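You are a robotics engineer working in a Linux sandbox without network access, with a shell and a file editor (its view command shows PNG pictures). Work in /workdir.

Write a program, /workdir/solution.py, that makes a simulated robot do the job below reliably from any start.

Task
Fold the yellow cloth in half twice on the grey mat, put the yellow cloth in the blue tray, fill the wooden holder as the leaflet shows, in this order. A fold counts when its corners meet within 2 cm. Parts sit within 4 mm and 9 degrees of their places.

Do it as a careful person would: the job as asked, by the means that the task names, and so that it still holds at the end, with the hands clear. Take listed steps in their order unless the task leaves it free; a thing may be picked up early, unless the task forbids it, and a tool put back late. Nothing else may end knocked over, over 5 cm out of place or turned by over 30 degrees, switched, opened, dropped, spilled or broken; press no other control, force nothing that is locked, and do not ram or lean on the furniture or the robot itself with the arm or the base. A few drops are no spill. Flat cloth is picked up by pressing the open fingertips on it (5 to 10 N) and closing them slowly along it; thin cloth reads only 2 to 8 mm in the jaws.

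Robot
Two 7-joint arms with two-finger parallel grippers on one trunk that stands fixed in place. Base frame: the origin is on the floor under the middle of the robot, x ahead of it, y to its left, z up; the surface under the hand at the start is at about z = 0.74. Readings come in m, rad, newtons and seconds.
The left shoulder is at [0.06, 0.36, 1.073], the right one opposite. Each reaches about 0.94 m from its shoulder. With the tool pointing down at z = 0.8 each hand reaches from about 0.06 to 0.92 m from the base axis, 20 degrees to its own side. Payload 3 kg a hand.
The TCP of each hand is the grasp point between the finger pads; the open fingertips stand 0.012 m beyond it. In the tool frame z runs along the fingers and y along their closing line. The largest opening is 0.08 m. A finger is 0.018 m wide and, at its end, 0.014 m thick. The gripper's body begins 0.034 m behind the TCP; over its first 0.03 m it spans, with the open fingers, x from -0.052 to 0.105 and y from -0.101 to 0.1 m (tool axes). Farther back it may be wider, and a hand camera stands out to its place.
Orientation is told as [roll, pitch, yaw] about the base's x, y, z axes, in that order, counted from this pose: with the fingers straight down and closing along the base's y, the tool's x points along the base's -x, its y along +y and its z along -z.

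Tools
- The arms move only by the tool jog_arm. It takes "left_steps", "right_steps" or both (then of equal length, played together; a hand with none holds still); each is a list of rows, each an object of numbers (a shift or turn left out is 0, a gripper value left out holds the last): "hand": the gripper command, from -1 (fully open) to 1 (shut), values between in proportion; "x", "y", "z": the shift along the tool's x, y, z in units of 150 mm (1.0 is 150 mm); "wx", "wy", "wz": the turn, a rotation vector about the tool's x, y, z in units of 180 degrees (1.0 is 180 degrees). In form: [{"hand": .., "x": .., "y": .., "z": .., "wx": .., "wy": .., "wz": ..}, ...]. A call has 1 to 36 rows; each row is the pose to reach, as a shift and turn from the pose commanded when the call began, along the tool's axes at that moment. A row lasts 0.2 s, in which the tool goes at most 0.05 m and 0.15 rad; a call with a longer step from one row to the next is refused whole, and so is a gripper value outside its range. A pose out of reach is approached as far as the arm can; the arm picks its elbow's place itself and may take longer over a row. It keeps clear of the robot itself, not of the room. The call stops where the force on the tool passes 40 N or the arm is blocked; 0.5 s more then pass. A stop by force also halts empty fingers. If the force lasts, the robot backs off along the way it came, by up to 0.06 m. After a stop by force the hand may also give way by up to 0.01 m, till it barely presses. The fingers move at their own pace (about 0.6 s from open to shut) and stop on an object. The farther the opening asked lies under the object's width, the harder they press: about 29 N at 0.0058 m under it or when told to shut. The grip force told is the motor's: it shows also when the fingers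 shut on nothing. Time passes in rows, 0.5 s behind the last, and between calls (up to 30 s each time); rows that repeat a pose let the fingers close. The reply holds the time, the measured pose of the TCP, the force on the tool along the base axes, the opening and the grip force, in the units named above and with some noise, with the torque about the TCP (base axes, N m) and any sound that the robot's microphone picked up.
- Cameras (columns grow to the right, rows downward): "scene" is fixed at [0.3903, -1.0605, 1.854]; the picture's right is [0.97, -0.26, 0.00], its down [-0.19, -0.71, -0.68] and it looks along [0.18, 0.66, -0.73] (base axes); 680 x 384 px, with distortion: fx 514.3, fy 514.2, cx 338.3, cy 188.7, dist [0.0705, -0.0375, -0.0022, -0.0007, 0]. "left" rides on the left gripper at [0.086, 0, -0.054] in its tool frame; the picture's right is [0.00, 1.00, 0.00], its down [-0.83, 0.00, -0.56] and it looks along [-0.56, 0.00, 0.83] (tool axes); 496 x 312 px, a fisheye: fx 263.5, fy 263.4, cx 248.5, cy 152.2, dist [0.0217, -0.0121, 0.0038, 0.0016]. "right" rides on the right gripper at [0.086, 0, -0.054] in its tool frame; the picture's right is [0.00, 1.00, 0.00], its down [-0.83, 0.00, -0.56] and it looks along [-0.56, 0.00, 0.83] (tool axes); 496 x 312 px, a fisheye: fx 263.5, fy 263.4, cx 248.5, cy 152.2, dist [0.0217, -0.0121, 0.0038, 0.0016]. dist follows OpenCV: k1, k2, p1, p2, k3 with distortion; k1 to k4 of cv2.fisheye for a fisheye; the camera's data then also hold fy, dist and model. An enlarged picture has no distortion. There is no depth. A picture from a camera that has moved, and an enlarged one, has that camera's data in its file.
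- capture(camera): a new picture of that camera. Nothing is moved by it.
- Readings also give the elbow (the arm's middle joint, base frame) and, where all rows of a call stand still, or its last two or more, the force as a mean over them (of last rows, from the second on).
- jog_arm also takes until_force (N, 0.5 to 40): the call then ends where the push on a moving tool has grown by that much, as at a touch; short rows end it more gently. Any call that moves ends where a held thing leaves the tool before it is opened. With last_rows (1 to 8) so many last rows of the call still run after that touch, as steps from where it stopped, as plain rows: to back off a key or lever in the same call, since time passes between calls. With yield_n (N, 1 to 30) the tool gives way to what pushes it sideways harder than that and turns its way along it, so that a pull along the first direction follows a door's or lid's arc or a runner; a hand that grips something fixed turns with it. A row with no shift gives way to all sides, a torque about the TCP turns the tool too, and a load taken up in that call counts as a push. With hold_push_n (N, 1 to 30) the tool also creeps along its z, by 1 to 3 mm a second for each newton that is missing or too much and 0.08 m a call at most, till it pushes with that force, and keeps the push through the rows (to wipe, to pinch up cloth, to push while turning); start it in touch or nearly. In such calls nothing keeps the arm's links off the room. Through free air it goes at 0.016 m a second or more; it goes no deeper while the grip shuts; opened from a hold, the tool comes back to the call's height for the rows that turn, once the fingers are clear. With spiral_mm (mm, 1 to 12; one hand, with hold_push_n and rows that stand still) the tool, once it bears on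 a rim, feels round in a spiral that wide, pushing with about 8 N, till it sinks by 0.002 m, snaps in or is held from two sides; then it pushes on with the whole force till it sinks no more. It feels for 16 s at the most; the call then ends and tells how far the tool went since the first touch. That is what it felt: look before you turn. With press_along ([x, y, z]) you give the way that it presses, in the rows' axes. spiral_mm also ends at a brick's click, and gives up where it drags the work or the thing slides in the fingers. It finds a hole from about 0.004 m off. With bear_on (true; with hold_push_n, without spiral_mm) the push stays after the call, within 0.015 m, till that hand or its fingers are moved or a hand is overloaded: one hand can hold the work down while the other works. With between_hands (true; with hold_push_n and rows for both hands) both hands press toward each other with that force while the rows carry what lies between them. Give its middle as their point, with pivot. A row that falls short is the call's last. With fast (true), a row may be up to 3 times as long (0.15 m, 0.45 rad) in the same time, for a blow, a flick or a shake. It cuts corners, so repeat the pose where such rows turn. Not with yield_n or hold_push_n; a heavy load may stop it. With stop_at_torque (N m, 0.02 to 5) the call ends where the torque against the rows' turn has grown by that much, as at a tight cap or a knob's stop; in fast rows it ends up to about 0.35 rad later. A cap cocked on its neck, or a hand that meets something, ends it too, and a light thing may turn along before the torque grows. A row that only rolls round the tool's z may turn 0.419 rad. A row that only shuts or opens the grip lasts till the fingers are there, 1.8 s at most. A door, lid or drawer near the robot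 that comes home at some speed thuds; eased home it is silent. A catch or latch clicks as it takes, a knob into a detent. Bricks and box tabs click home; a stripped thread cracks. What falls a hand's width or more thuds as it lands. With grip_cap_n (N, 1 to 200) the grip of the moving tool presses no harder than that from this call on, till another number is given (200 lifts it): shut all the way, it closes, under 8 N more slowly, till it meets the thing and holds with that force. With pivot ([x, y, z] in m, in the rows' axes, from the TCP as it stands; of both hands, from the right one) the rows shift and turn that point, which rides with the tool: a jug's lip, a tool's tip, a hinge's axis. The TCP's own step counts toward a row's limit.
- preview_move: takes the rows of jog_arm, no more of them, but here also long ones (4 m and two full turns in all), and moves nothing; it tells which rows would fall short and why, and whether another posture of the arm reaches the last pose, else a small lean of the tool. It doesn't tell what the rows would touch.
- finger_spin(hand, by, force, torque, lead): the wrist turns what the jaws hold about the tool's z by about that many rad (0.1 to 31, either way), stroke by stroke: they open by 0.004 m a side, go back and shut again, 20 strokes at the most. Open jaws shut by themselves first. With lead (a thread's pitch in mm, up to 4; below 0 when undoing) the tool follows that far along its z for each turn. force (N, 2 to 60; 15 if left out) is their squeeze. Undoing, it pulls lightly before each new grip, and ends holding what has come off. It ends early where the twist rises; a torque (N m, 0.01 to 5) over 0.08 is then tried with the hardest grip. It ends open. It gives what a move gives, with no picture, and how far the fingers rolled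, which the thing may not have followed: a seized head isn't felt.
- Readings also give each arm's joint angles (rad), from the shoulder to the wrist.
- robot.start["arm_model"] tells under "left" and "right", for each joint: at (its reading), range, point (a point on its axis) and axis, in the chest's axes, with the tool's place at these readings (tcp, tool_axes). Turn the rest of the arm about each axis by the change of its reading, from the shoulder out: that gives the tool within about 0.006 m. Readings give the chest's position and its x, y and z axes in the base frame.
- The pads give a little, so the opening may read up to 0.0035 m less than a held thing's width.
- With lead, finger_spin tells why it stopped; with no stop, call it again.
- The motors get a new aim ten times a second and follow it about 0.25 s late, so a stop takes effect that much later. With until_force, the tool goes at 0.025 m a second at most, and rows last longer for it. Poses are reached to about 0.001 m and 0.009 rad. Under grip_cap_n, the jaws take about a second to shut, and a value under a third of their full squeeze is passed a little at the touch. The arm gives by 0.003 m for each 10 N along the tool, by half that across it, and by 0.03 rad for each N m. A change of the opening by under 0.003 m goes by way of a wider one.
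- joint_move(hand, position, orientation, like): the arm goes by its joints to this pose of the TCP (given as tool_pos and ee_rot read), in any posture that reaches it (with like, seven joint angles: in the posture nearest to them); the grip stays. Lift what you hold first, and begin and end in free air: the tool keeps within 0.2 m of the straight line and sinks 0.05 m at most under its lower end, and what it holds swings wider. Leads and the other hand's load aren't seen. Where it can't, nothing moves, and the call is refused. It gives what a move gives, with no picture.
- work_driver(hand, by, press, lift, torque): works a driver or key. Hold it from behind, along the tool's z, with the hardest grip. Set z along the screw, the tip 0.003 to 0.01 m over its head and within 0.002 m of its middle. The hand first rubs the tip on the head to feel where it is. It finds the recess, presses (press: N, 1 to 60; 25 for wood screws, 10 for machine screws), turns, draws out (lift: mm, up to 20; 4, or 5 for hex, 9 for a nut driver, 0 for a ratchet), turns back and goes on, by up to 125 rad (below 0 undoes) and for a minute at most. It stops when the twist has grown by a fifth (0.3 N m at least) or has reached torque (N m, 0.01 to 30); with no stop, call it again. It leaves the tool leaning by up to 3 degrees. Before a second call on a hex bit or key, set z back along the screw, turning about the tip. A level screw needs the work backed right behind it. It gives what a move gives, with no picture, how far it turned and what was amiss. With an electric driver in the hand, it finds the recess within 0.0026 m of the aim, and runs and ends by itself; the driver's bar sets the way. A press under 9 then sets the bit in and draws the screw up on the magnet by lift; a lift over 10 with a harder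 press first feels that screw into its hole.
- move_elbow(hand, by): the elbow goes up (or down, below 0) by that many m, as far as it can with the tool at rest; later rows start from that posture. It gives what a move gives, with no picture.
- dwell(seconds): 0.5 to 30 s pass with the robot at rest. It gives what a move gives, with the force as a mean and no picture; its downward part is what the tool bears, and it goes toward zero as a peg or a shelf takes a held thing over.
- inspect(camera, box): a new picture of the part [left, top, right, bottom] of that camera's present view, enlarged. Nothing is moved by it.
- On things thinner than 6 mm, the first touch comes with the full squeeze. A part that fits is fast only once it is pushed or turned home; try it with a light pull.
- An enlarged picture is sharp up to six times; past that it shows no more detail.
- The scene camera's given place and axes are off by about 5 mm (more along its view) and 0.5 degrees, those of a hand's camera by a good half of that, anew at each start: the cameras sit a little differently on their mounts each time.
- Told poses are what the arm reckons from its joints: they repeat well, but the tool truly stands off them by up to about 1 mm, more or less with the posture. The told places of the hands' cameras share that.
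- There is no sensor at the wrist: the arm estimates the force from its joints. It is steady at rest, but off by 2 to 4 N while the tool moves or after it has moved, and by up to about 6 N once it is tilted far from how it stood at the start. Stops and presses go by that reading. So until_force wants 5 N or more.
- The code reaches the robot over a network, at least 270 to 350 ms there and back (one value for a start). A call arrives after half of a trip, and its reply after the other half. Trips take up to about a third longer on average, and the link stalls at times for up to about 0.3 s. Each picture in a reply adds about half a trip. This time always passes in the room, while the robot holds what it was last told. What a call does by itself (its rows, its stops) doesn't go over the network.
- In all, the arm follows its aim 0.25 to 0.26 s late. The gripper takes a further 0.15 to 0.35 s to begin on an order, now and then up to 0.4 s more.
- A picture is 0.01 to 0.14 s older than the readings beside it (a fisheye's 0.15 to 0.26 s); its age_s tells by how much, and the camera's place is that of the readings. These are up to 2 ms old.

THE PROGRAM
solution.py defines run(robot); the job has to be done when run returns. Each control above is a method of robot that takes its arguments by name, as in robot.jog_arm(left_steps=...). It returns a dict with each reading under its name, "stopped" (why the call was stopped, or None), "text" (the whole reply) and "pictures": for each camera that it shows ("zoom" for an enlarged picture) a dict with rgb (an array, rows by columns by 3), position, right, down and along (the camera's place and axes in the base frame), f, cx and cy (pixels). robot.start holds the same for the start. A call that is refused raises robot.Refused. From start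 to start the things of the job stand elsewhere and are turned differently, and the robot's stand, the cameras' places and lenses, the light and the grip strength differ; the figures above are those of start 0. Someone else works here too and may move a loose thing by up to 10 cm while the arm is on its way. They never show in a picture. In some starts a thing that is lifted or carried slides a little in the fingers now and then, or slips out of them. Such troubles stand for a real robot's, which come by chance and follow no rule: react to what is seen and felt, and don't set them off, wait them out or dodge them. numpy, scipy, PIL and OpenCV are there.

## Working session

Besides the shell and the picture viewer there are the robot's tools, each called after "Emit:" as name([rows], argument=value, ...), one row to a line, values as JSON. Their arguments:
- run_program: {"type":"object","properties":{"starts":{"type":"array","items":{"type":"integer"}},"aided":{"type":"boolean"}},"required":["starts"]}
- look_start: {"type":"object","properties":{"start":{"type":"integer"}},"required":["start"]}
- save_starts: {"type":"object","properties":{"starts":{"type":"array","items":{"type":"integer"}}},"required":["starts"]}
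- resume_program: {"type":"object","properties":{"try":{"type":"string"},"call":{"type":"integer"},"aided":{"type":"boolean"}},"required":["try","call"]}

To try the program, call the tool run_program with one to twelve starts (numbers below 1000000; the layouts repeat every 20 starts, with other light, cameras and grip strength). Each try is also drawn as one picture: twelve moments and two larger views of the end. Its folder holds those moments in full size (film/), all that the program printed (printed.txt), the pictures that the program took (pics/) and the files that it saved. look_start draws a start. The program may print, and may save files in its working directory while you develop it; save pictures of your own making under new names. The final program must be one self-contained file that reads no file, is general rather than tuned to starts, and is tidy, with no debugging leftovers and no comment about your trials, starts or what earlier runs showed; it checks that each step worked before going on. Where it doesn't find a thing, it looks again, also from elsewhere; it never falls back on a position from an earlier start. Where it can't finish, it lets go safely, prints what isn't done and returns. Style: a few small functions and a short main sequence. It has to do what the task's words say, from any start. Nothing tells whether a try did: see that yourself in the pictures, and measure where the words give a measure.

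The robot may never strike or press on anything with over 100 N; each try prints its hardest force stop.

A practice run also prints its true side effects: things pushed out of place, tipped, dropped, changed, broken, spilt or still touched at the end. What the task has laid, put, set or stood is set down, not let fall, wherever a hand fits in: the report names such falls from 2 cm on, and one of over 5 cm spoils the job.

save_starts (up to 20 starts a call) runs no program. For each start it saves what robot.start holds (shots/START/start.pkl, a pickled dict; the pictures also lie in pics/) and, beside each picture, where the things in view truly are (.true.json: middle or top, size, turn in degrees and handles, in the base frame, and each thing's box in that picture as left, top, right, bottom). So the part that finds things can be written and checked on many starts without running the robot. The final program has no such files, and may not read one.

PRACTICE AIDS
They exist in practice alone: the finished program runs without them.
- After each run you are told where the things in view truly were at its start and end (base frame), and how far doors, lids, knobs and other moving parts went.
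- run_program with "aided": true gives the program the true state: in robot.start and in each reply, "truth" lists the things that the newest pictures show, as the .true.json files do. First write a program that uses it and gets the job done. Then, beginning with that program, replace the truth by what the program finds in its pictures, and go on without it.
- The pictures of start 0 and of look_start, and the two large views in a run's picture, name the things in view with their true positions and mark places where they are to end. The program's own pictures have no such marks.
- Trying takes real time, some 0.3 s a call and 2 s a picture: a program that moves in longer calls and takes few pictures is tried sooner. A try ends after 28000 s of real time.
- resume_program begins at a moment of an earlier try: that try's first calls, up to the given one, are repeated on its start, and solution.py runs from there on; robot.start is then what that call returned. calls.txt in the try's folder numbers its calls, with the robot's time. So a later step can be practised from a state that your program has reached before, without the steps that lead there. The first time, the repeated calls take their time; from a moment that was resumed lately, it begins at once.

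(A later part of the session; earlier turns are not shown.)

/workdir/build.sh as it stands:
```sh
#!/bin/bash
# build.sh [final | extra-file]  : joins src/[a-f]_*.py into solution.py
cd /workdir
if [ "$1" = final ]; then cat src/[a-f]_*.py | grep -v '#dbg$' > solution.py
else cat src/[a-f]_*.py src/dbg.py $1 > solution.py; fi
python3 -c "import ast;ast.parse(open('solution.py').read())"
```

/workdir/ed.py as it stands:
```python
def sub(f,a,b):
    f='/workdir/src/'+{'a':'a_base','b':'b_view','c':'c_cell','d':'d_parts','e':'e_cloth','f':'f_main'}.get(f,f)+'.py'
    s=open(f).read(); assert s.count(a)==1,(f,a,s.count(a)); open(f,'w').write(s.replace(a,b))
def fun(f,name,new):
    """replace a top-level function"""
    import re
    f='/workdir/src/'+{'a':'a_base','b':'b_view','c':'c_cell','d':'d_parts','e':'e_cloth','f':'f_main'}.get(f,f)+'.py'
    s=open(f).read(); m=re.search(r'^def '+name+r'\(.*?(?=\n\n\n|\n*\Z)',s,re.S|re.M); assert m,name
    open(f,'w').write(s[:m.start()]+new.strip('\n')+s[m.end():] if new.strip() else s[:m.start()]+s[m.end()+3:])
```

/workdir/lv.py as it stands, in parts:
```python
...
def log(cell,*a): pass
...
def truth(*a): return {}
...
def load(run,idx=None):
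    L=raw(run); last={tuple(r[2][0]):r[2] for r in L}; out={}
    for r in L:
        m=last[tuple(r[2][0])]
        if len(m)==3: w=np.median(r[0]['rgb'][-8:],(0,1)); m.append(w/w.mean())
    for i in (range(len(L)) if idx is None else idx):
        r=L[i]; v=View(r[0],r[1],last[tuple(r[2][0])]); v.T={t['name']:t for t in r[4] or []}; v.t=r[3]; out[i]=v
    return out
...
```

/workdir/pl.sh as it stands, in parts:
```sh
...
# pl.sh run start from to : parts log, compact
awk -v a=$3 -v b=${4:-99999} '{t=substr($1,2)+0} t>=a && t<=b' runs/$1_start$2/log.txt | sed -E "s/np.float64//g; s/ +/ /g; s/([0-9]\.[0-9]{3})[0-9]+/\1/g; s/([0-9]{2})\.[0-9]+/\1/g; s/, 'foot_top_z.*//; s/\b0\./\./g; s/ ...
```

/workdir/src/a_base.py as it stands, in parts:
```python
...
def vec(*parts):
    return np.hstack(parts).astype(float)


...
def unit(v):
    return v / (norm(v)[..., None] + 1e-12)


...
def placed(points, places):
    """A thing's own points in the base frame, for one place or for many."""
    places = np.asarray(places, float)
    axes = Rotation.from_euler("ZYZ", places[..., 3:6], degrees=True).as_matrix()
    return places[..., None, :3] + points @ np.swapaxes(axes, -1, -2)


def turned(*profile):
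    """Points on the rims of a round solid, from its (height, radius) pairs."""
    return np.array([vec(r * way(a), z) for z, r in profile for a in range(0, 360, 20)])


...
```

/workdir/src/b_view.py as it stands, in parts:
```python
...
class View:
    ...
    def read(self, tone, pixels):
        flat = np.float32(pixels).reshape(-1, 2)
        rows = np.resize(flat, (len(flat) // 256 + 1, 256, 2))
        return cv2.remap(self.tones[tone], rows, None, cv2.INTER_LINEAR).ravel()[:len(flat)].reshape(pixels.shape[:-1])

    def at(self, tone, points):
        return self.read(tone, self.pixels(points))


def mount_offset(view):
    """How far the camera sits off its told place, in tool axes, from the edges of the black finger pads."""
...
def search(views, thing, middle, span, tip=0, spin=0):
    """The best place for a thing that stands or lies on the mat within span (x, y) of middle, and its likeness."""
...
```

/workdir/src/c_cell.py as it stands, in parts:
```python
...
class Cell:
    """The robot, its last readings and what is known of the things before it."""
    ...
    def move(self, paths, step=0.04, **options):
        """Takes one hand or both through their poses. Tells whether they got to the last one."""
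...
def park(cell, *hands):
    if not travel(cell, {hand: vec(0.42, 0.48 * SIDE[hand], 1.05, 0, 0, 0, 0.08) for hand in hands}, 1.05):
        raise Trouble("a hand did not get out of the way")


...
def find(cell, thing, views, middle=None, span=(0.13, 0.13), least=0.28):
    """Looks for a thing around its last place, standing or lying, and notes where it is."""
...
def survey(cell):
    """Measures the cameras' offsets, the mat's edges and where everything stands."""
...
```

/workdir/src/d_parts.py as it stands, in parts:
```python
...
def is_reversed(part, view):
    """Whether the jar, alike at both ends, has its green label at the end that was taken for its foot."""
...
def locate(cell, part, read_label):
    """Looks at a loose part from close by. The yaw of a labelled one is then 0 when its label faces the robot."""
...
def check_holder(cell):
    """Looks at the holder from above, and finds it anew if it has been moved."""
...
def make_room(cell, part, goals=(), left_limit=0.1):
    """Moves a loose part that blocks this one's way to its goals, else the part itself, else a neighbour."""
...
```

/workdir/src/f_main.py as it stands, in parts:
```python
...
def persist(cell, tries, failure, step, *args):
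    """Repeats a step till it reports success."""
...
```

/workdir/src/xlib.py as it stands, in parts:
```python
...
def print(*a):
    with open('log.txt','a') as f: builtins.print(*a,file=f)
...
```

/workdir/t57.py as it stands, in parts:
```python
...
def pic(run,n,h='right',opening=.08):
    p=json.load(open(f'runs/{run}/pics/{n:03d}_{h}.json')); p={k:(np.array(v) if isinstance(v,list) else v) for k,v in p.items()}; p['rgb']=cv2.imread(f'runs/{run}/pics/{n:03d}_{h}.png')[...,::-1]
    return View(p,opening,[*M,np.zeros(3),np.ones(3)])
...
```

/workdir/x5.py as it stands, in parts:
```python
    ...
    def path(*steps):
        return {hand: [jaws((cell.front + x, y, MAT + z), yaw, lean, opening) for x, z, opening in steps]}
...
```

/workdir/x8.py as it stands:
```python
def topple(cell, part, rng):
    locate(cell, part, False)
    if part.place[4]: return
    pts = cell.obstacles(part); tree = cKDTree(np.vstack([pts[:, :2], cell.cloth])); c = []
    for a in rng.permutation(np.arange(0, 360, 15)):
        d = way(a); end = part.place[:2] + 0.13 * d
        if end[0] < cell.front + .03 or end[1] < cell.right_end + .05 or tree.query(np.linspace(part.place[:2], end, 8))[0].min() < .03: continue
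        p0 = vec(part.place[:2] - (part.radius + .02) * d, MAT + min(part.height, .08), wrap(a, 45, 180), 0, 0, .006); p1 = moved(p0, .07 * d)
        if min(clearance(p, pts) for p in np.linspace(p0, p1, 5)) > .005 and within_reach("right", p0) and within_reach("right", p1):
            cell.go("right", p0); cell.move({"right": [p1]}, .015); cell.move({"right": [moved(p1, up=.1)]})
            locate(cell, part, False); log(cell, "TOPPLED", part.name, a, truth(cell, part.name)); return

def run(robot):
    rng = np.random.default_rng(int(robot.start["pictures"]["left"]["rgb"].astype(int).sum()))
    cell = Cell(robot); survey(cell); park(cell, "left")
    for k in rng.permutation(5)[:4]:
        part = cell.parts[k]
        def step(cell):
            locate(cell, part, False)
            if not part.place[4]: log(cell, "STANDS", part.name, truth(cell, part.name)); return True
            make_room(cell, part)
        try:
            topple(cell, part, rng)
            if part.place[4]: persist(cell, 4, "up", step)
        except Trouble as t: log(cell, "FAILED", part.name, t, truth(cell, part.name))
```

```bash
cd /workdir && cat > t58.py <<'E'
import t57
from t57 import *
def prof(part,view,th=.2):
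    zs=np.arange(-.02,.0201,.002); wall=turned(*((z,part.radius-.001) for z in zs))
    points, axis = (placed(wall * (k, k, 1), part.place) for k in (1, 0))
    g=view.at("green", points) * ((unit(points - axis) * unit(view.eye - points)).sum(1) > th)
    return round(g.sum(),1), round(g@wall[:,2]/(g.sum()+3)*1e3,1), g.reshape(len(zs),-1).sum(1).round().astype(int)
off=mount_offset(pic('053_start5000',7)); print(off)
for n in (355,357,359,378,380,394,396,407,409,411):
    v=pic('053_start5000',n); v.eye+=v.tool@off; ok=find(c,jar,[v],v.tcp[:2]); print(n,jar.place,*prof(jar,v))
out=[]
for d in sorted(glob.glob('runs/051_*')+glob.glob('runs/042_*')+glob.glob('runs/041_*')):
    run=os.path.basename(d); S=[(int(m[1]),m[2]) for l in open(d+'/log.txt') if (m:=re.search(r' v(\d+)\] seen finger cot jar \[(.*?)\] 0\.[3-9]',l)) and int(m[1])>5]
    V=load(run,[i for i,_ in S])
    for i,p in S:
        jar.place=vec(([float(x) for x in p.split()]+[0])[:6]); out.append(prof(jar,V[i])[:2])
        if out[-1][1]<1.5 and out[-1][0]>.5 or jar.place[4]: print(run,i,jar.place,out[-1],V[i].T['finger cot jar'].get('tilt'))
out=np.array(out); print(len(out),np.percentile(out[out[:,0]>5,1],[0,5,50,95,100]))
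E
python3 t58.py
```

```text
[-0.0031  0.0011  0.0015]
355 [ 0.6296 -0.4682  0.769   0.      0.      0.    ] 48.8 7.0 [0 0 0 0 0 0 0 0 1 3 5 5 5 5 5 5 5 5 4 1 0]
357 [ 0.6298 -0.4696  0.769   0.      0.      0.    ] 29.4 7.5 [0 0 0 0 0 0 0 0 0 1 3 3 3 3 3 3 3 3 3 2 0]
359 [ 0.6302 -0.469   0.769   0.      0.      0.    ] 0.0 0.0 [0 0 0 0 0 0 0 0 0 0 0 0 0 0 0 0 0 0 0 0 0]
378 [ 0.5572 -0.3978  0.765  91.0791 90.      0.    ] 20.3 5.8 [0 0 0 0 0 0 0 0 0 2 2 2 2 2 2 2 2 2 1 0 0]
380 [  0.5582  -0.3947   0.765  270.4908  90.       0.    ] 31.8 -2.6 [0 0 0 0 2 3 3 3 4 4 4 4 4 2 0 0 0 0 0 0 0]
394 [  0.6189  -0.5146   0.765  207.6852  90.       0.    ] 23.3 -4.7 [0 0 0 2 3 3 3 3 2 2 2 2 1 0 0 0 0 0 0 0 0]
396 [  0.6209  -0.5127   0.765  209.5134  90.       0.    ] 22.3 -3.0 [0 0 0 1 2 2 2 2 2 2 2 2 2 2 0 0 0 0 0 0 0]
407 [ 0.669  -0.4957  0.769   0.      0.      0.    ] 19.4 -2.0 [0 0 0 0 1 2 2 2 2 2 2 2 2 2 1 0 0 0 0 0 0]
409 [ 0.6702 -0.4961  0.769   0.      0.      0.    ] 20.4 -1.5 [0 0 0 0 1 2 2 2 2 2 2 2 2 2 1 0 0 0 0 0 0]
411 [ 0.6702 -0.4981  0.769   0.      0.      0.    ] 33.5 -1.2 [0 0 0 0 0 2 3 4 4 4 4 4 4 3 1 0 0 0 0 0 0]
128 [3.7  4.39 5.8  7.6  8.  ]
```

```bash
cd /workdir && cat > p.py <<'E'
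from ed import *
fun('d','is_reversed','''def is_reversed(part, view):
    """Whether the jar, alike at both ends, has its green label nearer to the end that was taken for its foot."""
    wall = turned(*((z, part.radius - 0.001) for z in np.linspace(-0.02, 0.02, 21)))
    points, axis = (placed(wall * (k, k, 1), part.place) for k in (1, 0))
    green = view.at("green", points) * ((unit(points - axis) * unit(view.eye - points)).sum(1) > 0.2)
    return green @ (wall[:, 2] - 0.001) < -0.012
''')
E
PYTHONPATH=. python3 p.py
python3 - <<'E'
s=open('/workdir/x8.py').read().split('def run(robot):')[0]
s=s.replace('MAT + min(part.height, .08)','MAT + min(part.height + .004, .08)').replace('cell.move({"right": [p1]}, .015)','cell.move({"right": [p1]}, .04)')
s+='''def run(robot):
    global is_reversed
    k = int(robot.start["pictures"]["left"]["rgb"].astype(int).sum()); rng = np.random.default_rng(k)
    cell = Cell(robot); survey(cell); park(cell, "left"); check_holder(cell); part = cell.parts[2]
    def step(cell):
        locate(cell, part, False)
        if truth(cell, part.name)["tilt"] > 45: return True
        part.place[4] = 180; make_room(cell, part)
    persist(cell, 5, "lay", step); log(cell, "LAID", truth(cell, part.name))
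    if k % 3:
        def step(cell):
            locate(cell, part, False)
            if abs(truth(cell, part.name)["tilt"] - 90) > 45: return True
            part.place[3] += 180; make_room(cell, part)
        persist(cell, 5, "invert", step); log(cell, "INVERTED", truth(cell, part.name))
    persist(cell, 10, "jar", seat_part, part); log(cell, "DONE", truth(cell, part.name))
'''
open('/workdir/x11.py','w').write(s)
E
./build.sh x11.py
```

```text
(no output)
```

Emit:
run_program(starts=[2440,2442,2443,2444,2446,2448,2450,2452,2453,2455,2457,2459], aided=true)

```text
start 2440: the program crashed; ended at 109 s after 51 calls; force stops 0; side effects: none; picture: runs/054_start2440/film.png
truly, at the start (base frame, m): yellow cloth middle [0.63, 0.098, 0.755], its own corners [[0.652, 0.12, 0.741], [0.682, 0.06, 0.741], [0.52, 0.056, 0.741], [0.588, 0.225, 0.743]], 27% lying open; grey mat top [0.78, 0.045, 0.74], turned -90.0 degrees; cloth tray top [0.591, 0.393, 0.744], turned -106.0 degrees; finger cot jar middle [0.632, -0.468, 0.769], turned -78.0 degrees; cleaner bottle middle [0.516, -0.148, 0.79], turned -97.0 degrees; oil bottle middle [0.49, -0.287, 0.787], turned -133.0 degrees; dusting brush middle [0.547, -0.328, 0.787], turned -91.0 degrees; deburring stone middle [0.575, -0.149, 0.777], turned -40.0 degrees; wooden holder middle [0.705, -0.285, 0.754], turned -90.0 degrees; blue tray middle [0.591, 0.393, 0.754], turned -106.0 degrees
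truly, at the end (base frame, m): yellow cloth middle [0.63, 0.098, 0.755], its own corners [[0.652, 0.12, 0.741], [0.682, 0.06, 0.741], [0.52, 0.056, 0.741], [0.588, 0.225, 0.743]], 27% lying open; grey mat top [0.78, 0.045, 0.74], turned -90.0 degrees; cloth tray top [0.591, 0.393, 0.744], turned -106.0 degrees; finger cot jar middle [0.497, -0.524, 0.764], turned 180.0 degrees; cleaner bottle middle [0.516, -0.148, 0.79], turned -97.0 degrees; oil bottle middle [0.49, -0.287, 0.787], turned -133.0 degrees; dusting brush middle [0.547, -0.328, 0.787], turned -91.0 degrees; deburring stone middle [0.575, -0.149, 0.777], turned -40.0 degrees; wooden holder middle [0.705, -0.285, 0.754], turned -90.0 degrees; blue tray middle [0.591, 0.393, 0.754], turned -106.0 degrees
Traceback (most recent call last):
  File "solution.py", line 1611, in run
    persist(cell, 5, "invert", step); log(cell, "INVERTED", truth(cell, part.name))
    ~~~~~~~^^^^^^^^^^^^^^^^^^^^^^^^^
  File "solution.py", line 1530, in persist
    raise Trouble(failure)
<run_path>.Trouble: invert

start 2442: the program ran to its end; ended at 131 s after 67 calls; force stops 0; side effects: none; picture: runs/054_start2442/film.png
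truly, at the start (base frame, m): yellow cloth middle [0.775, 0.117, 0.758], its own corners [[0.789, 0.141, 0.745], [0.832, 0.084, 0.741], [0.676, 0.083, 0.741], [0.699, 0.249, 0.742]], 34% lying open; grey mat top [0.93, 0.095, 0.74], turned -90.0 degrees; cloth tray top [0.784, 0.411, 0.744], turned -67.0 degrees; finger cot jar middle [0.678, -0.413, 0.769], turned 155.0 degrees; cleaner bottle middle [0.667, -0.159, 0.79], turned 149.0 degrees; oil bottle middle [0.81, -0.373, 0.787], turned -108.0 degrees; dusting brush middle [0.653, -0.237, 0.787], turned -105.0 degrees; deburring stone middle [0.745, -0.16, 0.777], turned -38.0 degrees; wooden holder middle [0.855, -0.235, 0.754], turned -90.0 degrees
truly, at the end (base frame, m): yellow cloth middle [0.775, 0.117, 0.758], its own corners [[0.789, 0.141, 0.745], [0.832, 0.084, 0.741], [0.676, 0.083, 0.741], [0.699, 0.249, 0.742]], 34% lying open; grey mat top [0.93, 0.095, 0.74], turned -90.0 degrees; cloth tray top [0.784, 0.411, 0.744], turned -67.0 degrees; finger cot jar middle [0.854, -0.182, 0.775], turned 88.0 degrees; cleaner bottle middle [0.667, -0.159, 0.79], turned 149.0 degrees; oil bottle middle [0.81, -0.373, 0.787], turned -108.0 degrees; dusting brush middle [0.653, -0.237, 0.787], turned -105.0 degrees; deburring stone middle [0.745, -0.16, 0.777], turned -38.0 degrees; wooden holder middle [0.855, -0.235, 0.754], turned -90.0 degrees; leaflet middle [1.071, -0.17, 0.873], turned -76.0 degrees

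start 2443: the program ran to its end; ended at 172 s after 90 calls; force stops 0; side effects: none; picture: runs/054_start2443/film.png
truly, at the start (base frame, m): yellow cloth middle [0.722, 0.027, 0.757], its own corners [[0.718, 0.045, 0.741], [0.781, 0.016, 0.741], [0.678, -0.082, 0.741], [0.595, 0.093, 0.742]], 31% lying open; grey mat top [0.88, 0.045, 0.74], turned -90.0 degrees; cloth tray top [0.845, 0.363, 0.744], turned -110.0 degrees; finger cot jar middle [0.654, -0.267, 0.769], turned 81.0 degrees; cleaner bottle middle [0.592, -0.069, 0.79], turned -98.0 degrees; oil bottle middle [0.709, -0.173, 0.787], turned 44.0 degrees; dusting brush middle [0.686, -0.36, 0.787], turned -86.0 degrees; deburring stone middle [0.594, -0.198, 0.777], turned -65.0 degrees; wooden holder middle [0.805, -0.285, 0.754], turned -90.0 degrees
truly, at the end (base frame, m): yellow cloth middle [0.722, 0.027, 0.757], its own corners [[0.718, 0.045, 0.741], [0.781, 0.016, 0.741], [0.678, -0.082, 0.741], [0.595, 0.093, 0.742]], 31% lying open; grey mat top [0.88, 0.045, 0.74], turned -90.0 degrees; cloth tray top [0.845, 0.363, 0.744], turned -110.0 degrees; finger cot jar middle [0.805, -0.232, 0.775], turned -90.0 degrees; cleaner bottle middle [0.592, -0.069, 0.79], turned -98.0 degrees; oil bottle middle [0.709, -0.173, 0.787], turned 44.0 degrees; dusting brush middle [0.686, -0.36, 0.787], turned -86.0 degrees; deburring stone middle [0.765, -0.106, 0.777], turned -90.0 degrees; wooden holder middle [0.805, -0.285, 0.754], turned -90.0 degrees; leaflet middle [1.056, -0.201, 0.873], turned -75.0 degrees

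start 2444: the program ran to its end; ended at 200 s after 97 calls; force stops 0; side effects: none; picture: runs/054_start2444/film.png
truly, at the start (base frame, m): yellow cloth middle [0.791, 0.09, 0.76], its own corners [[0.798, 0.121, 0.743], [0.859, 0.069, 0.741], [0.714, 0.002, 0.741], [0.701, 0.204, 0.741]], 32% lying open; grey mat top [0.93, 0.095, 0.74], turned -90.0 degrees; cloth tray top [0.787, 0.4, 0.744], turned -93.0 degrees; finger cot jar middle [0.867, -0.399, 0.769], turned -125.0 degrees; cleaner bottle middle [0.632, -0.199, 0.79], turned -25.0 degrees; oil bottle middle [0.695, -0.168, 0.787], turned 44.0 degrees; dusting brush middle [0.741, -0.327, 0.787], turned -81.0 degrees; deburring stone middle [0.787, -0.079, 0.777], turned -64.0 degrees
truly, at the end (base frame, m): yellow cloth middle [0.791, 0.09, 0.76], its own corners [[0.798, 0.121, 0.743], [0.859, 0.069, 0.741], [0.714, 0.002, 0.741], [0.701, 0.204, 0.741]], 32% lying open; grey mat top [0.93, 0.095, 0.74], turned -90.0 degrees; cloth tray top [0.787, 0.4, 0.744], turned -93.0 degrees; finger cot jar middle [0.854, -0.182, 0.775], turned -91.0 degrees; cleaner bottle middle [0.632, -0.199, 0.79], turned -25.0 degrees; oil bottle middle [0.695, -0.168, 0.787], turned 44.0 degrees; dusting brush middle [0.741, -0.327, 0.787], turned -81.0 degrees; deburring stone middle [0.787, -0.079, 0.777], turned -64.0 degrees; wooden holder middle [0.855, -0.235, 0.754], turned -90.0 degrees; leaflet middle [1.09, -0.119, 0.873], turned -88.0 degrees

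start 2446: the program crashed; ended at 83 s after 35 calls; force stops 0; side effects: none; picture: runs/054_start2446/film.png
truly, at the start (base frame, m): yellow cloth middle [0.64, 0.078, 0.758], its own corners [[0.64, 0.116, 0.741], [0.697, 0.065, 0.741], [0.604, -0.036, 0.741], [0.52, 0.16, 0.741]], 31% lying open; grey mat top [0.78, 0.045, 0.74], turned -90.0 degrees; cloth tray top [0.605, 0.34, 0.744], turned -59.0 degrees; finger cot jar middle [0.555, -0.152, 0.769], turned 34.0 degrees; cleaner bottle middle [0.673, -0.115, 0.79], turned -2.0 degrees; oil bottle middle [0.476, -0.438, 0.787], turned 72.0 degrees; dusting brush middle [0.514, -0.22, 0.787], turned -96.0 degrees; deburring stone middle [0.593, -0.254, 0.777], turned -91.0 degrees; wooden holder middle [0.705, -0.285, 0.754], turned -90.0 degrees
truly, at the end (base frame, m): yellow cloth middle [0.64, 0.078, 0.758], its own corners [[0.64, 0.116, 0.741], [0.697, 0.065, 0.741], [0.604, -0.036, 0.741], [0.52, 0.16, 0.741]], 31% lying open; grey mat top [0.78, 0.045, 0.74], turned -90.0 degrees; cloth tray top [0.605, 0.34, 0.744], turned -59.0 degrees; finger cot jar middle [0.555, -0.152, 0.769], turned 34.0 degrees; cleaner bottle middle [0.673, -0.115, 0.79], turned -2.0 degrees; oil bottle middle [0.476, -0.438, 0.787], turned 72.0 degrees; dusting brush middle [0.514, -0.22, 0.787], turned -96.0 degrees; deburring stone middle [0.593, -0.254, 0.777], turned -91.0 degrees; wooden holder middle [0.705, -0.285, 0.754], turned -90.0 degrees; blue tray middle [0.605, 0.34, 0.754], turned -59.0 degrees
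Traceback (most recent call last):
  File "solution.py", line 1605, in run
    persist(cell, 5, "lay", step); log(cell, "LAID", truth(cell, part.name))
    ~~~~~~~^^^^^^^^^^^^^^^^^^^^^^
  File "solution.py", line 1530, in persist
    raise Trouble(failure)
<run_path>.Trouble: lay

start 2448: the program ran to its end; ended at 141 s after 68 calls; force stops 0; side effects: none; picture: runs/054_start2448/film.png
truly, at the start (base frame, m): yellow cloth middle [0.729, 0.059, 0.759], its own corners [[0.727, 0.076, 0.741], [0.78, 0.031, 0.741], [0.643, -0.009, 0.741], [0.636, 0.174, 0.742]], 32% lying open; grey mat top [0.88, -0.005, 0.74], turned -90.0 degrees; cloth tray top [0.856, 0.309, 0.744], turned -110.0 degrees; finger cot jar middle [0.745, -0.555, 0.769], turned 74.0 degrees; cleaner bottle middle [0.795, -0.193, 0.79], turned -109.0 degrees; oil bottle middle [0.703, -0.25, 0.787], turned -80.0 degrees; dusting brush middle [0.63, -0.351, 0.787], turned -70.0 degrees; deburring stone middle [0.635, -0.225, 0.777], turned -59.0 degrees; blue tray middle [0.856, 0.309, 0.754], turned -110.0 degrees; wooden holder middle [0.805, -0.335, 0.754], turned -90.0 degrees
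truly, at the end (base frame, m): yellow cloth middle [0.729, 0.059, 0.759], its own corners [[0.727, 0.076, 0.741], [0.78, 0.031, 0.741], [0.643, -0.009, 0.741], [0.636, 0.174, 0.742]], 32% lying open; grey mat top [0.88, -0.005, 0.74], turned -90.0 degrees; cloth tray top [0.856, 0.309, 0.744], turned -110.0 degrees; finger cot jar middle [0.804, -0.283, 0.775], turned -90.0 degrees; cleaner bottle middle [0.795, -0.193, 0.79], turned -109.0 degrees; oil bottle middle [0.703, -0.25, 0.787], turned -80.0 degrees; dusting brush middle [0.63, -0.351, 0.787], turned -70.0 degrees; deburring stone middle [0.635, -0.225, 0.777], turned -59.0 degrees; wooden holder middle [0.805, -0.335, 0.754], turned -90.0 degrees; leaflet middle [1.083, -0.224, 0.873], turned -81.0 degrees

start 2450: the program crashed; ended at 86 s after 47 calls; force stops 0; side effects: none; picture: runs/054_start2450/film.png
truly, at the start (base frame, m): yellow cloth middle [0.545, 0.014, 0.757], its own corners [[0.543, 0.035, 0.741], [0.598, 0.002, 0.741], [0.456, -0.066, 0.741], [0.435, 0.106, 0.741]], 31% lying open; grey mat top [0.73, 0.045, 0.74], turned -90.0 degrees; cloth tray top [0.653, 0.371, 0.744], turned -89.0 degrees; finger cot jar middle [0.489, -0.409, 0.769], turned -170.0 degrees; cleaner bottle middle [0.465, -0.264, 0.79], turned -43.0 degrees; oil bottle middle [0.421, -0.466, 0.787], turned 9.0 degrees; dusting brush middle [0.538, -0.341, 0.787], turned -114.0 degrees; deburring stone middle [0.567, -0.164, 0.777], turned -81.0 degrees; wooden holder middle [0.655, -0.285, 0.754], turned -90.0 degrees; leaflet middle [0.913, -0.302, 0.873], turned -98.0 degrees
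truly, at the end (base frame, m): yellow cloth middle [0.545, 0.014, 0.757], its own corners [[0.543, 0.035, 0.741], [0.598, 0.002, 0.741], [0.456, -0.066, 0.741], [0.435, 0.106, 0.741]], 31% lying open; grey mat top [0.73, 0.045, 0.74], turned -90.0 degrees; cloth tray top [0.653, 0.371, 0.744], turned -89.0 degrees; finger cot jar middle [0.489, -0.409, 0.769], turned -170.0 degrees; cleaner bottle middle [0.465, -0.264, 0.79], turned -43.0 degrees; oil bottle middle [0.421, -0.466, 0.787], turned 9.0 degrees; dusting brush middle [0.658, -0.458, 0.787], turned -174.0 degrees; deburring stone middle [0.567, -0.164, 0.777], turned -81.0 degrees; wooden holder middle [0.655, -0.285, 0.754], turned -90.0 degrees; blue tray middle [0.653, 0.371, 0.754], turned -89.0 degrees; leaflet middle [0.913, -0.302, 0.873], turned -98.0 degrees
Traceback (most recent call last):
  File "solution.py", line 1605, in run
    persist(cell, 5, "lay", step); log(cell, "LAID", truth(cell, part.name))
    ~~~~~~~^^^^^^^^^^^^^^^^^^^^^^
  File "solution.py", line 1530, in persist
    raise Trouble(failure)
<run_path>.Trouble: lay

start 2452: the program crashed; ended at 106 s after 51 calls; force stops 0; side effects: none; picture: runs/054_start2452/film.png
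truly, at the start (base frame, m): yellow cloth middle [0.711, 0.052, 0.759], its own corners [[0.722, 0.07, 0.743], [0.762, 0.008, 0.741], [0.62, -0.003, 0.741], [0.635, 0.169, 0.742]], 27% lying open; grey mat top [0.83, -0.005, 0.74], turned -90.0 degrees; cloth tray top [0.773, 0.286, 0.744], turned -117.0 degrees; finger cot jar middle [0.751, -0.512, 0.769], turned -23.0 degrees; cleaner bottle middle [0.692, -0.118, 0.79], turned -15.0 degrees; oil bottle middle [0.53, -0.118, 0.787], turned -54.0 degrees; dusting brush middle [0.63, -0.419, 0.787], turned -73.0 degrees; deburring stone middle [0.709, -0.173, 0.777], turned -43.0 degrees; blue tray middle [0.773, 0.286, 0.754], turned -117.0 degrees
truly, at the end (base frame, m): yellow cloth middle [0.711, 0.052, 0.759], its own corners [[0.722, 0.07, 0.743], [0.762, 0.008, 0.741], [0.62, -0.003, 0.741], [0.635, 0.169, 0.742]], 27% lying open; grey mat top [0.83, -0.005, 0.74], turned -90.0 degrees; cloth tray top [0.773, 0.286, 0.744], turned -117.0 degrees; finger cot jar middle [0.697, -0.584, 0.765], turned -179.0 degrees; cleaner bottle middle [0.692, -0.118, 0.79], turned -15.0 degrees; oil bottle middle [0.53, -0.118, 0.787], turned -54.0 degrees; dusting brush middle [0.63, -0.419, 0.787], turned -73.0 degrees; deburring stone middle [0.709, -0.173, 0.777], turned -43.0 degrees; wooden holder middle [0.755, -0.335, 0.754], turned -90.0 degrees; thickness head middle [0.81, -0.93, 0.815], turned -90.0 degrees
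Traceback (most recent call last):
  File "solution.py", line 1611, in run
    persist(cell, 5, "invert", step); log(cell, "INVERTED", truth(cell, part.name))
    ~~~~~~~^^^^^^^^^^^^^^^^^^^^^^^^^
  File "solution.py", line 1530, in persist
    raise Trouble(failure)
<run_path>.Trouble: invert

start 2453: the program ran to its end; ended at 182 s after 84 calls; force stops 0; side effects: none; picture: runs/054_start2453/film.png
truly, at the start (base frame, m): yellow cloth middle [0.697, 0.046, 0.755], its own corners [[0.72, 0.073, 0.741], [0.754, 0.01, 0.741], [0.593, -0.029, 0.741], [0.623, 0.179, 0.741]], 35% lying open; grey mat top [0.88, 0.045, 0.74], turned -90.0 degrees; cloth tray top [0.738, 0.366, 0.744], turned -68.0 degrees; finger cot jar middle [0.614, -0.264, 0.769], turned 45.0 degrees; cleaner bottle middle [0.683, -0.125, 0.79], turned 150.0 degrees; oil bottle middle [0.623, -0.447, 0.787], turned 80.0 degrees; dusting brush middle [0.69, -0.34, 0.787], turned -122.0 degrees; deburring stone middle [0.694, -0.272, 0.777], turned -91.0 degrees; blue tray middle [0.738, 0.366, 0.754], turned -68.0 degrees
truly, at the end (base frame, m): yellow cloth middle [0.697, 0.046, 0.755], its own corners [[0.72, 0.073, 0.741], [0.754, 0.01, 0.741], [0.593, -0.029, 0.741], [0.623, 0.179, 0.741]], 35% lying open; grey mat top [0.88, 0.045, 0.74], turned -90.0 degrees; cloth tray top [0.738, 0.366, 0.744], turned -68.0 degrees; finger cot jar middle [0.804, -0.231, 0.775], turned 95.0 degrees; cleaner bottle middle [0.683, -0.125, 0.79], turned 150.0 degrees; oil bottle middle [0.623, -0.447, 0.787], turned 80.0 degrees; dusting brush middle [0.69, -0.34, 0.787], turned -122.0 degrees; deburring stone middle [0.694, -0.272, 0.777], turned -91.0 degrees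; wooden holder middle [0.804, -0.283, 0.754], turned -90.0 degrees; leaflet middle [1.011, -0.351, 0.873], turned -99.0 degrees

start 2455: the program crashed; ended at 189 s after 88 calls; force stops 0; side effects: none; picture: runs/054_start2455/film.png
truly, at the start (base frame, m): yellow cloth middle [0.681, 0.092, 0.758], its own corners [[0.69, 0.121, 0.741], [0.765, 0.07, 0.741], [0.619, -0.011, 0.741], [0.578, 0.2, 0.742]], 32% lying open; grey mat top [0.83, 0.045, 0.74], turned -90.0 degrees; cloth tray top [0.727, 0.331, 0.744], turned -121.0 degrees; finger cot jar middle [0.65, -0.524, 0.769], turned 171.0 degrees; cleaner bottle middle [0.683, -0.083, 0.79], turned -46.0 degrees; oil bottle middle [0.541, -0.344, 0.787], turned -150.0 degrees; dusting brush middle [0.525, -0.208, 0.787], turned -92.0 degrees; deburring stone middle [0.555, -0.129, 0.777], turned -72.0 degrees; wooden holder middle [0.755, -0.285, 0.754], turned -90.0 degrees
truly, at the end (base frame, m): yellow cloth middle [0.681, 0.092, 0.758], its own corners [[0.69, 0.121, 0.741], [0.765, 0.07, 0.741], [0.619, -0.011, 0.741], [0.578, 0.2, 0.742]], 32% lying open; grey mat top [0.83, 0.045, 0.74], turned -90.0 degrees; cloth tray top [0.727, 0.331, 0.744], turned -121.0 degrees; finger cot jar middle [0.588, -0.482, 0.769], turned 68.0 degrees; cleaner bottle middle [0.683, -0.083, 0.79], turned -46.0 degrees; oil bottle middle [0.541, -0.344, 0.787], turned -150.0 degrees; dusting brush middle [0.525, -0.208, 0.787], turned -92.0 degrees; deburring stone middle [0.555, -0.129, 0.777], turned -72.0 degrees; wooden holder middle [0.755, -0.285, 0.754], turned -90.0 degrees; leaflet middle [0.964, -0.257, 0.873], turned -81.0 degrees
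Traceback (most recent call last):
  File "solution.py", line 1612, in run
    persist(cell, 10, "jar", seat_part, part); log(cell, "DONE", truth(cell, part.name))
    ~~~~~~~^^^^^^^^^^^^^^^^^^^^^^^^^^^^^^^^^^
  File "solution.py", line 1530, in persist
    raise Trouble(failure)
<run_path>.Trouble: jar

start 2457: the program ran to its end; ended at 207 s after 100 calls; force stops 0; side effects: none; picture: runs/054_start2457/film.png
truly, at the start (base frame, m): yellow cloth middle [0.644, 0.007, 0.756], its own corners [[0.649, 0.033, 0.741], [0.706, -0.012, 0.741], [0.589, -0.092, 0.741], [0.523, 0.083, 0.743]], 30% lying open; grey mat top [0.78, -0.005, 0.74], turned -90.0 degrees; cloth tray top [0.73, 0.315, 0.744], turned -117.0 degrees; finger cot jar middle [0.519, -0.325, 0.769], turned 79.0 degrees; cleaner bottle middle [0.563, -0.173, 0.79], turned -77.0 degrees; oil bottle middle [0.549, -0.232, 0.787], turned -41.0 degrees; dusting brush middle [0.616, -0.432, 0.787], turned -69.0 degrees; deburring stone middle [0.483, -0.187, 0.777], turned -75.0 degrees; wooden holder middle [0.705, -0.335, 0.754], turned -90.0 degrees; blue tray middle [0.73, 0.315, 0.754], turned -117.0 degrees; leaflet middle [0.924, -0.24, 0.873], turned -75.0 degrees
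truly, at the end (base frame, m): yellow cloth middle [0.644, 0.007, 0.756], its own corners [[0.649, 0.033, 0.741], [0.706, -0.012, 0.741], [0.589, -0.092, 0.741], [0.523, 0.083, 0.743]], 30% lying open; grey mat top [0.78, -0.005, 0.74], turned -90.0 degrees; cloth tray top [0.73, 0.315, 0.744], turned -117.0 degrees; finger cot jar middle [0.705, -0.284, 0.775], turned -90.0 degrees; cleaner bottle middle [0.563, -0.173, 0.79], turned -77.0 degrees; oil bottle middle [0.549, -0.232, 0.787], turned -41.0 degrees; dusting brush middle [0.616, -0.432, 0.787], turned -69.0 degrees; deburring stone middle [0.483, -0.187, 0.777], turned -75.0 degrees; wooden holder middle [0.705, -0.335, 0.754], turned -90.0 degrees; leaflet middle [0.924, -0.24, 0.873], turned -75.0 degrees

start 2459: the program crashed; ended at 74 s after 35 calls; force stops 0; side effects: none; picture: runs/054_start2459/film.png
truly, at the start (base frame, m): yellow cloth middle [0.671, 0.134, 0.756], its own corners [[0.673, 0.147, 0.741], [0.726, 0.101, 0.741], [0.581, 0.062, 0.741], [0.579, 0.25, 0.742]], 31% lying open; grey mat top [0.83, 0.095, 0.74], turned -90.0 degrees; cloth tray top [0.609, 0.399, 0.744], turned -90.0 degrees; finger cot jar middle [0.673, 0.001, 0.769], turned 28.0 degrees; cleaner bottle middle [0.599, -0.38, 0.79], turned 5.0 degrees; oil bottle middle [0.605, -0.175, 0.787], turned -165.0 degrees; dusting brush middle [0.632, -0.301, 0.787], turned -110.0 degrees; deburring stone middle [0.619, -0.227, 0.777], turned -85.0 degrees; blue tray middle [0.609, 0.399, 0.754], turned -90.0 degrees; wooden holder middle [0.755, -0.235, 0.754], turned -90.0 degrees
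truly, at the end (base frame, m): yellow cloth middle [0.671, 0.134, 0.756], its own corners [[0.673, 0.147, 0.741], [0.726, 0.101, 0.741], [0.581, 0.062, 0.741], [0.579, 0.25, 0.742]], 31% lying open; grey mat top [0.83, 0.095, 0.74], turned -90.0 degrees; cloth tray top [0.609, 0.399, 0.744], turned -90.0 degrees; finger cot jar middle [0.673, 0.001, 0.769], turned 28.0 degrees; cleaner bottle middle [0.599, -0.38, 0.79], turned 5.0 degrees; oil bottle middle [0.605, -0.175, 0.787], turned -165.0 degrees; dusting brush middle [0.632, -0.301, 0.787], turned -110.0 degrees; deburring stone middle [0.619, -0.227, 0.777], turned -85.0 degrees; wooden holder middle [0.755, -0.235, 0.754], turned -90.0 degrees; blue tray middle [0.609, 0.399, 0.754], turned -90.0 degrees; leaflet middle [0.956, -0.285, 0.873], turned -97.0 degrees
Traceback (most recent call last):
  File "solution.py", line 1605, in run
    persist(cell, 5, "lay", step); log(cell, "LAID", truth(cell, part.name))
    ~~~~~~~^^^^^^^^^^^^^^^^^^^^^^
  File "solution.py", line 1530, in persist
    raise Trouble(failure)
<run_path>.Trouble: lay
```

```bash
cd /workdir && for s in 2440 2442 2453 2455 2450 2446; do echo == $s; grep -v "seen\|edges\|in hand\|over rim\|lowered" runs/054_start$s/log.txt | sed -E "s/ +/ /g; s/'foot_top_z.*//; s/(gripped|set down) .*\{/\1 {/; s/([0-9]\.[0-9]{3})[0-9]+/\1/g" | cut -c1-190; done
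```

```text
== 2440
[28 v7] plan finger cot jar 16.62 [ 180. -140. 0.01] [ 0.5 -0.524 0.769 90. 90. 0. ] [ 0.631 -0.467 0.788 30. 34.641 20. 0.068 ] [ 0.5 -0.543 0.769 -90. 0. 50. 0. ]
[41 v8] gripped {'centre': [0.632, -0.468, 0.769], 'yaw': -78.0, 'tilt': 0, 
[51 v9] set down {'centre': [0.501, -0.524, 0.765], 'yaw': -180.0, 'tilt': 90, 
[60 v10] LAID {'centre': [0.497, -0.524, 0.764], 'yaw': 180.0, 'tilt': 89, 
[62 v11] plan finger cot jar 9.83 [180. -68. 0.048] [ 0.54 -0.484 0.769 0. 0. 210. ] [ 0.497 -0.504 0.765 -89.703 0.113 -21.999 0.068 ] [ 0.54 -0.484 0.788 30. -58.889 -34. 0. ]
[73 v13] plan finger cot jar 9.83 [180. -68. 0.048] [ 0.54 -0.484 0.769 0. 0. 210. ] [ 0.497 -0.504 0.765 -89.729 0.104 -21.999 0.068 ] [ 0.54 -0.484 0.788 30. -58.889 -34. 0. ]
[83 v15] plan finger cot jar 9.83 [180. -68. 0.048] [ 0.54 -0.484 0.769 0. 0. 210. ] [ 0.496 -0.504 0.765 -89.832 0.064 -21.999 0.068 ] [ 0.54 -0.484 0.788 30. -58.889 -34. 0. ]
[93 v17] plan finger cot jar 9.83 [180. -68. 0.048] [ 0.54 -0.484 0.769 0. 0. 210. ] [ 0.497 -0.504 0.765 -89.970 0.011 -22. 0.068 ] [ 0.54 -0.484 0.788 30. -58.889 -34. 0. ]
[103 v19] plan finger cot jar 9.83 [180. -68. 0.048] [ 0.54 -0.484 0.769 0. 0. 210. ] [ 0.497 -0.504 0.765 -89.751 0.095 -21.999 0.068 ] [ 0.54 -0.484 0.788 30. -58.889 -34. 0. ]
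== 2442
[29 v7] plan finger cot jar 16.63 [ 180. -140. 0.01] [ 0.682 -0.418 0.769 120. 90. 0. ] [ 0.678 -0.414 0.788 30. 34.641 20. 0.068 ] [ 0.691 -0.434 0.769 -60. -25. 43.301 0. ]
[42 v8] gripped {'centre': [0.678, -0.413, 0.769], 'yaw': 155.0, 'tilt': 0, 
[51 v9] set down {'centre': [0.683, -0.418, 0.765], 'yaw': 30.0, 'tilt': 90, 
[58 v10] LAID {'centre': [0.684, -0.417, 0.765], 'yaw': 30.0, 'tilt': 89, 
[60 v11] plan finger cot jar 11.99 [180. -68. 0.048] [ 0.682 -0.418 0.769 0. 0. 90. ] [ 0.674 -0.400 0.765 -59.843 11.052 -19.022 0.068 ] [ 0.682 -0.418 0.788 -90. 0. 68. 0. ]
[74 v12] gripped {'centre': [0.684, -0.418, 0.764], 'yaw': 31.0, 'tilt': 89, 
[84 v13] set down {'centre': [0.682, -0.417, 0.769], 'yaw': -29.0, 'tilt': 179, 
[93 v14] INVERTED {'centre': [0.682, -0.417, 0.769], 'yaw': -29.0, 'tilt': 180, 
[95 v15] label -117.0 3.0 115 true 61.0
[95 v15] plan finger cot jar 7.11 [150. -12. 0.05] [ 0.854 -0.183 0.775 0.130 0. 0. ] [ 0.680 -0.418 0.79 33. -10.064 -6.535 0.068 ] [ 0.854 -0.183 0.796 150.130 10.405 -5.976 0. ]
[108 v16] gripped {'centre': [0.684, -0.418, 0.769], 'yaw': -29.0, 'tilt': 180, 
[131 v18] SEATED finger cot jar 0.439 {'centre': [0.854, -0.182, 0.775], 'yaw': 88.0, 'tilt': 180, 
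[131 v18] DONE {'centre': [0.854, -0.182, 0.775], 'yaw': 88.0, 'tilt': 180, 
== 2453
[30 v7] plan finger cot jar 20.15 [ 180. -140. 0.01] [ 0.744 -0.516 0.769 90. 90. 0. ] [ 0.612 -0.264 0.788 -30. 34.641 -20. 0.068 ] [ 0.744 -0.535 0.769 -90. 0. 50. 0. ]
[45 v8] gripped {'centre': [0.614, -0.264, 0.769], 'yaw': 45.0, 'tilt': 0, 
[55 v9] set down {'centre': [0.744, -0.517, 0.765], 'yaw': 0.0, 'tilt': 90, 
[64 v10] LAID {'centre': [0.742, -0.516, 0.764], 'yaw': 0.0, 'tilt': 89, 
[66 v11] plan finger cot jar 11.74 [ 0. 90. 0.023] [ 0.784 -0.526 0.765 90. 90. 0. ] [ 0.740 -0.521 0.765 90.139 0. 0. 0.068 ] [ 0.784 -0.531 0.765 90. 0. 0. 0. ]
[81 v12] gripped {'centre': [0.741, -0.515, 0.764], 'yaw': 0.0, 'tilt': 89, 
[90 v13] set down {'centre': [0.784, -0.525, 0.764], 'yaw': 0.0, 'tilt': 89, 
[98 v14] plan finger cot jar 8.02 [ 0. 40. 0.048] [ 0.784 -0.486 0.769 0. 0. 30. ] [ 0.783 -0.506 0.765 90.114 0.099 -49.999 0.068 ] [ 0.784 -0.486 0.788 30. 34.641 20. 0. ]
[113 v15] gripped {'centre': [0.784, -0.526, 0.764], 'yaw': 0.0, 'tilt': 89, 
[125 v16] set down {'centre': [0.785, -0.486, 0.769], 'yaw': -51.0, 'tilt': 179, 
[132 v17] INVERTED {'centre': [0.785, -0.486, 0.769], 'yaw': -51.0, 'tilt': 180, 
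[134 v18] label 179.0 51.0 -179 true 39.0
[139 v19] label -146.0 2.0 -117 true 39.0
[139 v19] plan finger cot jar 6.34 [120. 0. 0.05] [ 0.804 -0.233 0.775 -0.096 0. 0. ] [ 0.784 -0.486 0.79 -26. 0. 0. 0.068 ] [ 0.804 -0.233 0.796 119.903 0. 0. 0. ]
[155 v20] gripped {'centre': [0.785, -0.486, 0.769], 'yaw': -51.0, 'tilt': 180, 
[172 v21] STOP stopped in row 3 (right hand): it sank and bears again, or is held from two sides; the com {'hold_push_n': 7, 'spiral_mm': 5, 'press_along': [-1.086e-18, -0.004, 0.999]} [([-0
[172 v21] SPIRAL [ 0.000 -0.000 0.000 0.034 -0.112 -0.263 0. ] stopped in row 3 (right hand): it sank and bears again, or is held from two sides; the commanded pose is now the measured one 0
[182 v22] SEATED finger cot jar 0.498 {'centre': [0.804, -0.231, 0.775], 'yaw': 95.0, 'tilt': 180, 
[182 v22] DONE {'centre': [0.804, -0.231, 0.775], 'yaw': 95.0, 'tilt': 180, 
== 2455
[29 v7] plan finger cot jar 16.65 [ 180. -140. 0.01] [ 0.558 -0.522 0.769 90. 90. 0. ] [ 0.650 -0.524 0.788 30. 34.641 20. 0.068 ] [ 0.558 -0.541 0.769 -90. 0. 50. 0. ]
[44 v8] gripped {'centre': [0.65, -0.524, 0.769], 'yaw': 171.0, 'tilt': 1, 
[53 v9] set down {'centre': [0.558, -0.522, 0.765], 'yaw': 0.0, 'tilt': 90, 
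[62 v10] LAID {'centre': [0.556, -0.521, 0.765], 'yaw': 2.0, 'tilt': 89, 
[64 v11] plan finger cot jar 9.92 [180. -68. 0.048] [ 0.588 -0.482 0.769 0. 0. 210. ] [ 0.556 -0.501 0.765 -88.886 0.427 -21.995 0.068 ] [ 0.588 -0.482 0.788 30. -58.889 -34. 0. ]
[79 v12] gripped {'centre': [0.558, -0.522, 0.765], 'yaw': 2.0, 'tilt': 89, 
[92 v13] set down {'centre': [0.588, -0.482, 0.769], 'yaw': 68.0, 'tilt': 180, 
[100 v14] REVERSED [ 0.586 -0.482 0.769 0. 180. 0. ]
[100 v14] INVERTED {'centre': [0.588, -0.482, 0.769], 'yaw': 68.0, 'tilt': 180, 
[102 v15] REVERSED [ 0.586 -0.481 0.769 0. 180. 0. ]
[102 v15] plan finger cot jar 14.68 [ 0. 112. 0.01] [ 0.668 -0.522 0.769 30. 90. 0. ] [ 0.586 -0.481 0.788 30. -58.889 -34. 0.068 ] [ 0.651 -0.531 0.769 30. 19.052 11. 0. ]
[111 v17] REVERSED [ 0.586 -0.481 0.769 0. 180. 0. ]
[111 v17] plan finger cot jar 14.68 [ 0. 112. 0.01] [ 0.668 -0.522 0.769 30. 90. 0. ] [ 0.586 -0.481 0.788 30. -58.889 -34. 0.068 ] [ 0.651 -0.531 0.769 30. 19.052 11. 0. ]
[120 v19] REVERSED [ 0.586 -0.481 0.769 0. 180. 0. ]
[120 v19] plan finger cot jar 14.68 [ 0. 112. 0.01] [ 0.668 -0.522 0.769 30. 90. 0. ] [ 0.586 -0.481 0.788 30. -58.889 -34. 0.068 ] [ 0.651 -0.531 0.769 30. 19.052 11. 0. ]
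[129 v21] REVERSED [ 0.586 -0.481 0.769 0. 180. 0. ]
[129 v21] plan finger cot jar 14.68 [ 0. 112. 0.01] [ 0.668 -0.522 0.769 30. 90. 0. ] [ 0.586 -0.481 0.788 30. -58.889 -34. 0.068 ] [ 0.651 -0.531 0.769 30. 19.052 11. 0. ]
[138 v23] REVERSED [ 0.586 -0.480 0.769 0. 180. 0. ]
[138 v23] plan finger cot jar 14.68 [ 0. 112. 0.01] [ 0.668 -0.522 0.769 30. 90. 0. ] [ 0.586 -0.480 0.788 30. -58.889 -34. 0.068 ] [ 0.651 -0.531 0.769 30. 19.052 11. 0. ]
[147 v25] REVERSED [ 0.586 -0.481 0.769 0. 180. 0. ]
[147 v25] plan finger cot jar 14.68 [ 0. 112. 0.01] [ 0.668 -0.522 0.769 30. 90. 0. ] [ 0.586 -0.481 0.788 30. -58.889 -34. 0.068 ] [ 0.651 -0.531 0.769 30. 19.052 11. 0. ]
[156 v27] REVERSED [ 0.586 -0.481 0.769 0. 180. 0. ]
[156 v27] plan finger cot jar 14.68 [ 0. 112. 0.01] [ 0.668 -0.522 0.769 30. 90. 0. ] [ 0.586 -0.481 0.788 30. -58.889 -34. 0.068 ] [ 0.651 -0.531 0.769 30. 19.052 11. 0. ]
[166 v29] REVERSED [ 0.586 -0.481 0.769 0. 180. 0. ]
[166 v29] plan finger cot jar 14.68 [ 0. 112. 0.01] [ 0.668 -0.522 0.769 30. 90. 0. ] [ 0.586 -0.481 0.788 30. -58.889 -34. 0.068 ] [ 0.651 -0.531 0.769 30. 19.052 11. 0. ]
[175 v31] REVERSED [ 0.586 -0.481 0.769 0. 180. 0. ]
[175 v31] plan finger cot jar 14.68 [ 0. 112. 0.01] [ 0.668 -0.522 0.769 30. 90. 0. ] [ 0.586 -0.481 0.788 30. -58.889 -34. 0.068 ] [ 0.651 -0.531 0.769 30. 19.052 11. 0. ]
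[184 v33] REVERSED [ 0.586 -0.481 0.769 0. 180. 0. ]
[184 v33] plan finger cot jar 14.68 [ 0. 112. 0.01] [ 0.668 -0.522 0.769 30. 90. 0. ] [ 0.586 -0.481 0.788 30. -58.889 -34. 0.068 ] [ 0.651 -0.531 0.769 30. 19.052 11. 0. ]
== 2450
[28 v8] plan dusting brush 5.93 [90. 0. 0.064] [ 0.66 -0.458 0.787 0. 0. 300. ] [ 0.539 -0.342 0.804 90. 0. 0. 0.038 ] [ 0.66 -0.458 0.804 30. 0. 0. 0. ]
[42 v9] gripped {'centre': [0.538, -0.342, 0.787], 'yaw': -114.0, 'tilt': 0, 
[49 v10] set down {'centre': [0.659, -0.459, 0.787], 'yaw': -174.0, 'tilt': 1, 
[55 v11] plan finger cot jar 16.42 [ 0. 112. 0.01] [ 0.55 -0.538 0.769 300. 90. 0. ] [ 0.488 -0.409 0.788 30. -58.889 -34. 0.068 ] [ 0.540 -0.521 0.769 -60. 11. -19.052 0. ]
[64 v13] plan finger cot jar 16.46 [ 0. 112. 0.01] [ 0.55 -0.538 0.769 300. 90. 0. ] [ 0.489 -0.409 0.788 30. -58.889 -34. 0.068 ] [ 0.540 -0.521 0.769 -60. 11. -19.052 0. ]
[73 v15] plan finger cot jar 16.43 [ 0. 112. 0.01] [ 0.55 -0.538 0.769 300. 90. 0. ] [ 0.489 -0.409 0.788 30. -58.889 -34. 0.068 ] [ 0.540 -0.521 0.769 -60. 11. -19.052 0. ]
[81 v17] plan finger cot jar 16.49 [ 0. 112. 0.01] [ 0.55 -0.538 0.769 300. 90. 0. ] [ 0.489 -0.409 0.788 30. -58.889 -34. 0.068 ] [ 0.540 -0.521 0.769 -60. 11. -19.052 0. ]
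== 2446
[27 v7] plan finger cot jar 14.7 [ 0. 112. 0.01] [ 0.668 -0.52 0.769 30. 90. 0. ] [ 0.555 -0.154 0.788 120. 34. -58.889 0.068 ] [ 0.651 -0.529 0.769 30. 19.052 11. 0. ]
[39 v9] plan finger cot jar 14.7 [ 0. 112. 0.01] [ 0.668 -0.52 0.769 30. 90. 0. ] [ 0.555 -0.154 0.788 120. 34. -58.889 0.068 ] [ 0.651 -0.529 0.769 30. 19.052 11. 0. ]
[52 v11] plan finger cot jar 14.7 [ 0. 112. 0.01] [ 0.668 -0.52 0.769 30. 90. 0. ] [ 0.555 -0.154 0.788 120. 34. -58.889 0.068 ] [ 0.651 -0.529 0.769 30. 19.052 11. 0. ]
[64 v13] plan finger cot jar 14.7 [ 0. 112. 0.01] [ 0.668 -0.52 0.769 30. 90. 0. ] [ 0.555 -0.154 0.788 120. 34. -58.889 0.068 ] [ 0.651 -0.529 0.769 30. 19.052 11. 0. ]
[76 v15] plan finger cot jar 14.7 [ 0. 112. 0.01] [ 0.668 -0.52 0.769 30. 90. 0. ] [ 0.555 -0.154 0.788 120. 34. -58.889 0.068 ] [ 0.651 -0.529 0.769 30. 19.052 11. 0. ]
```

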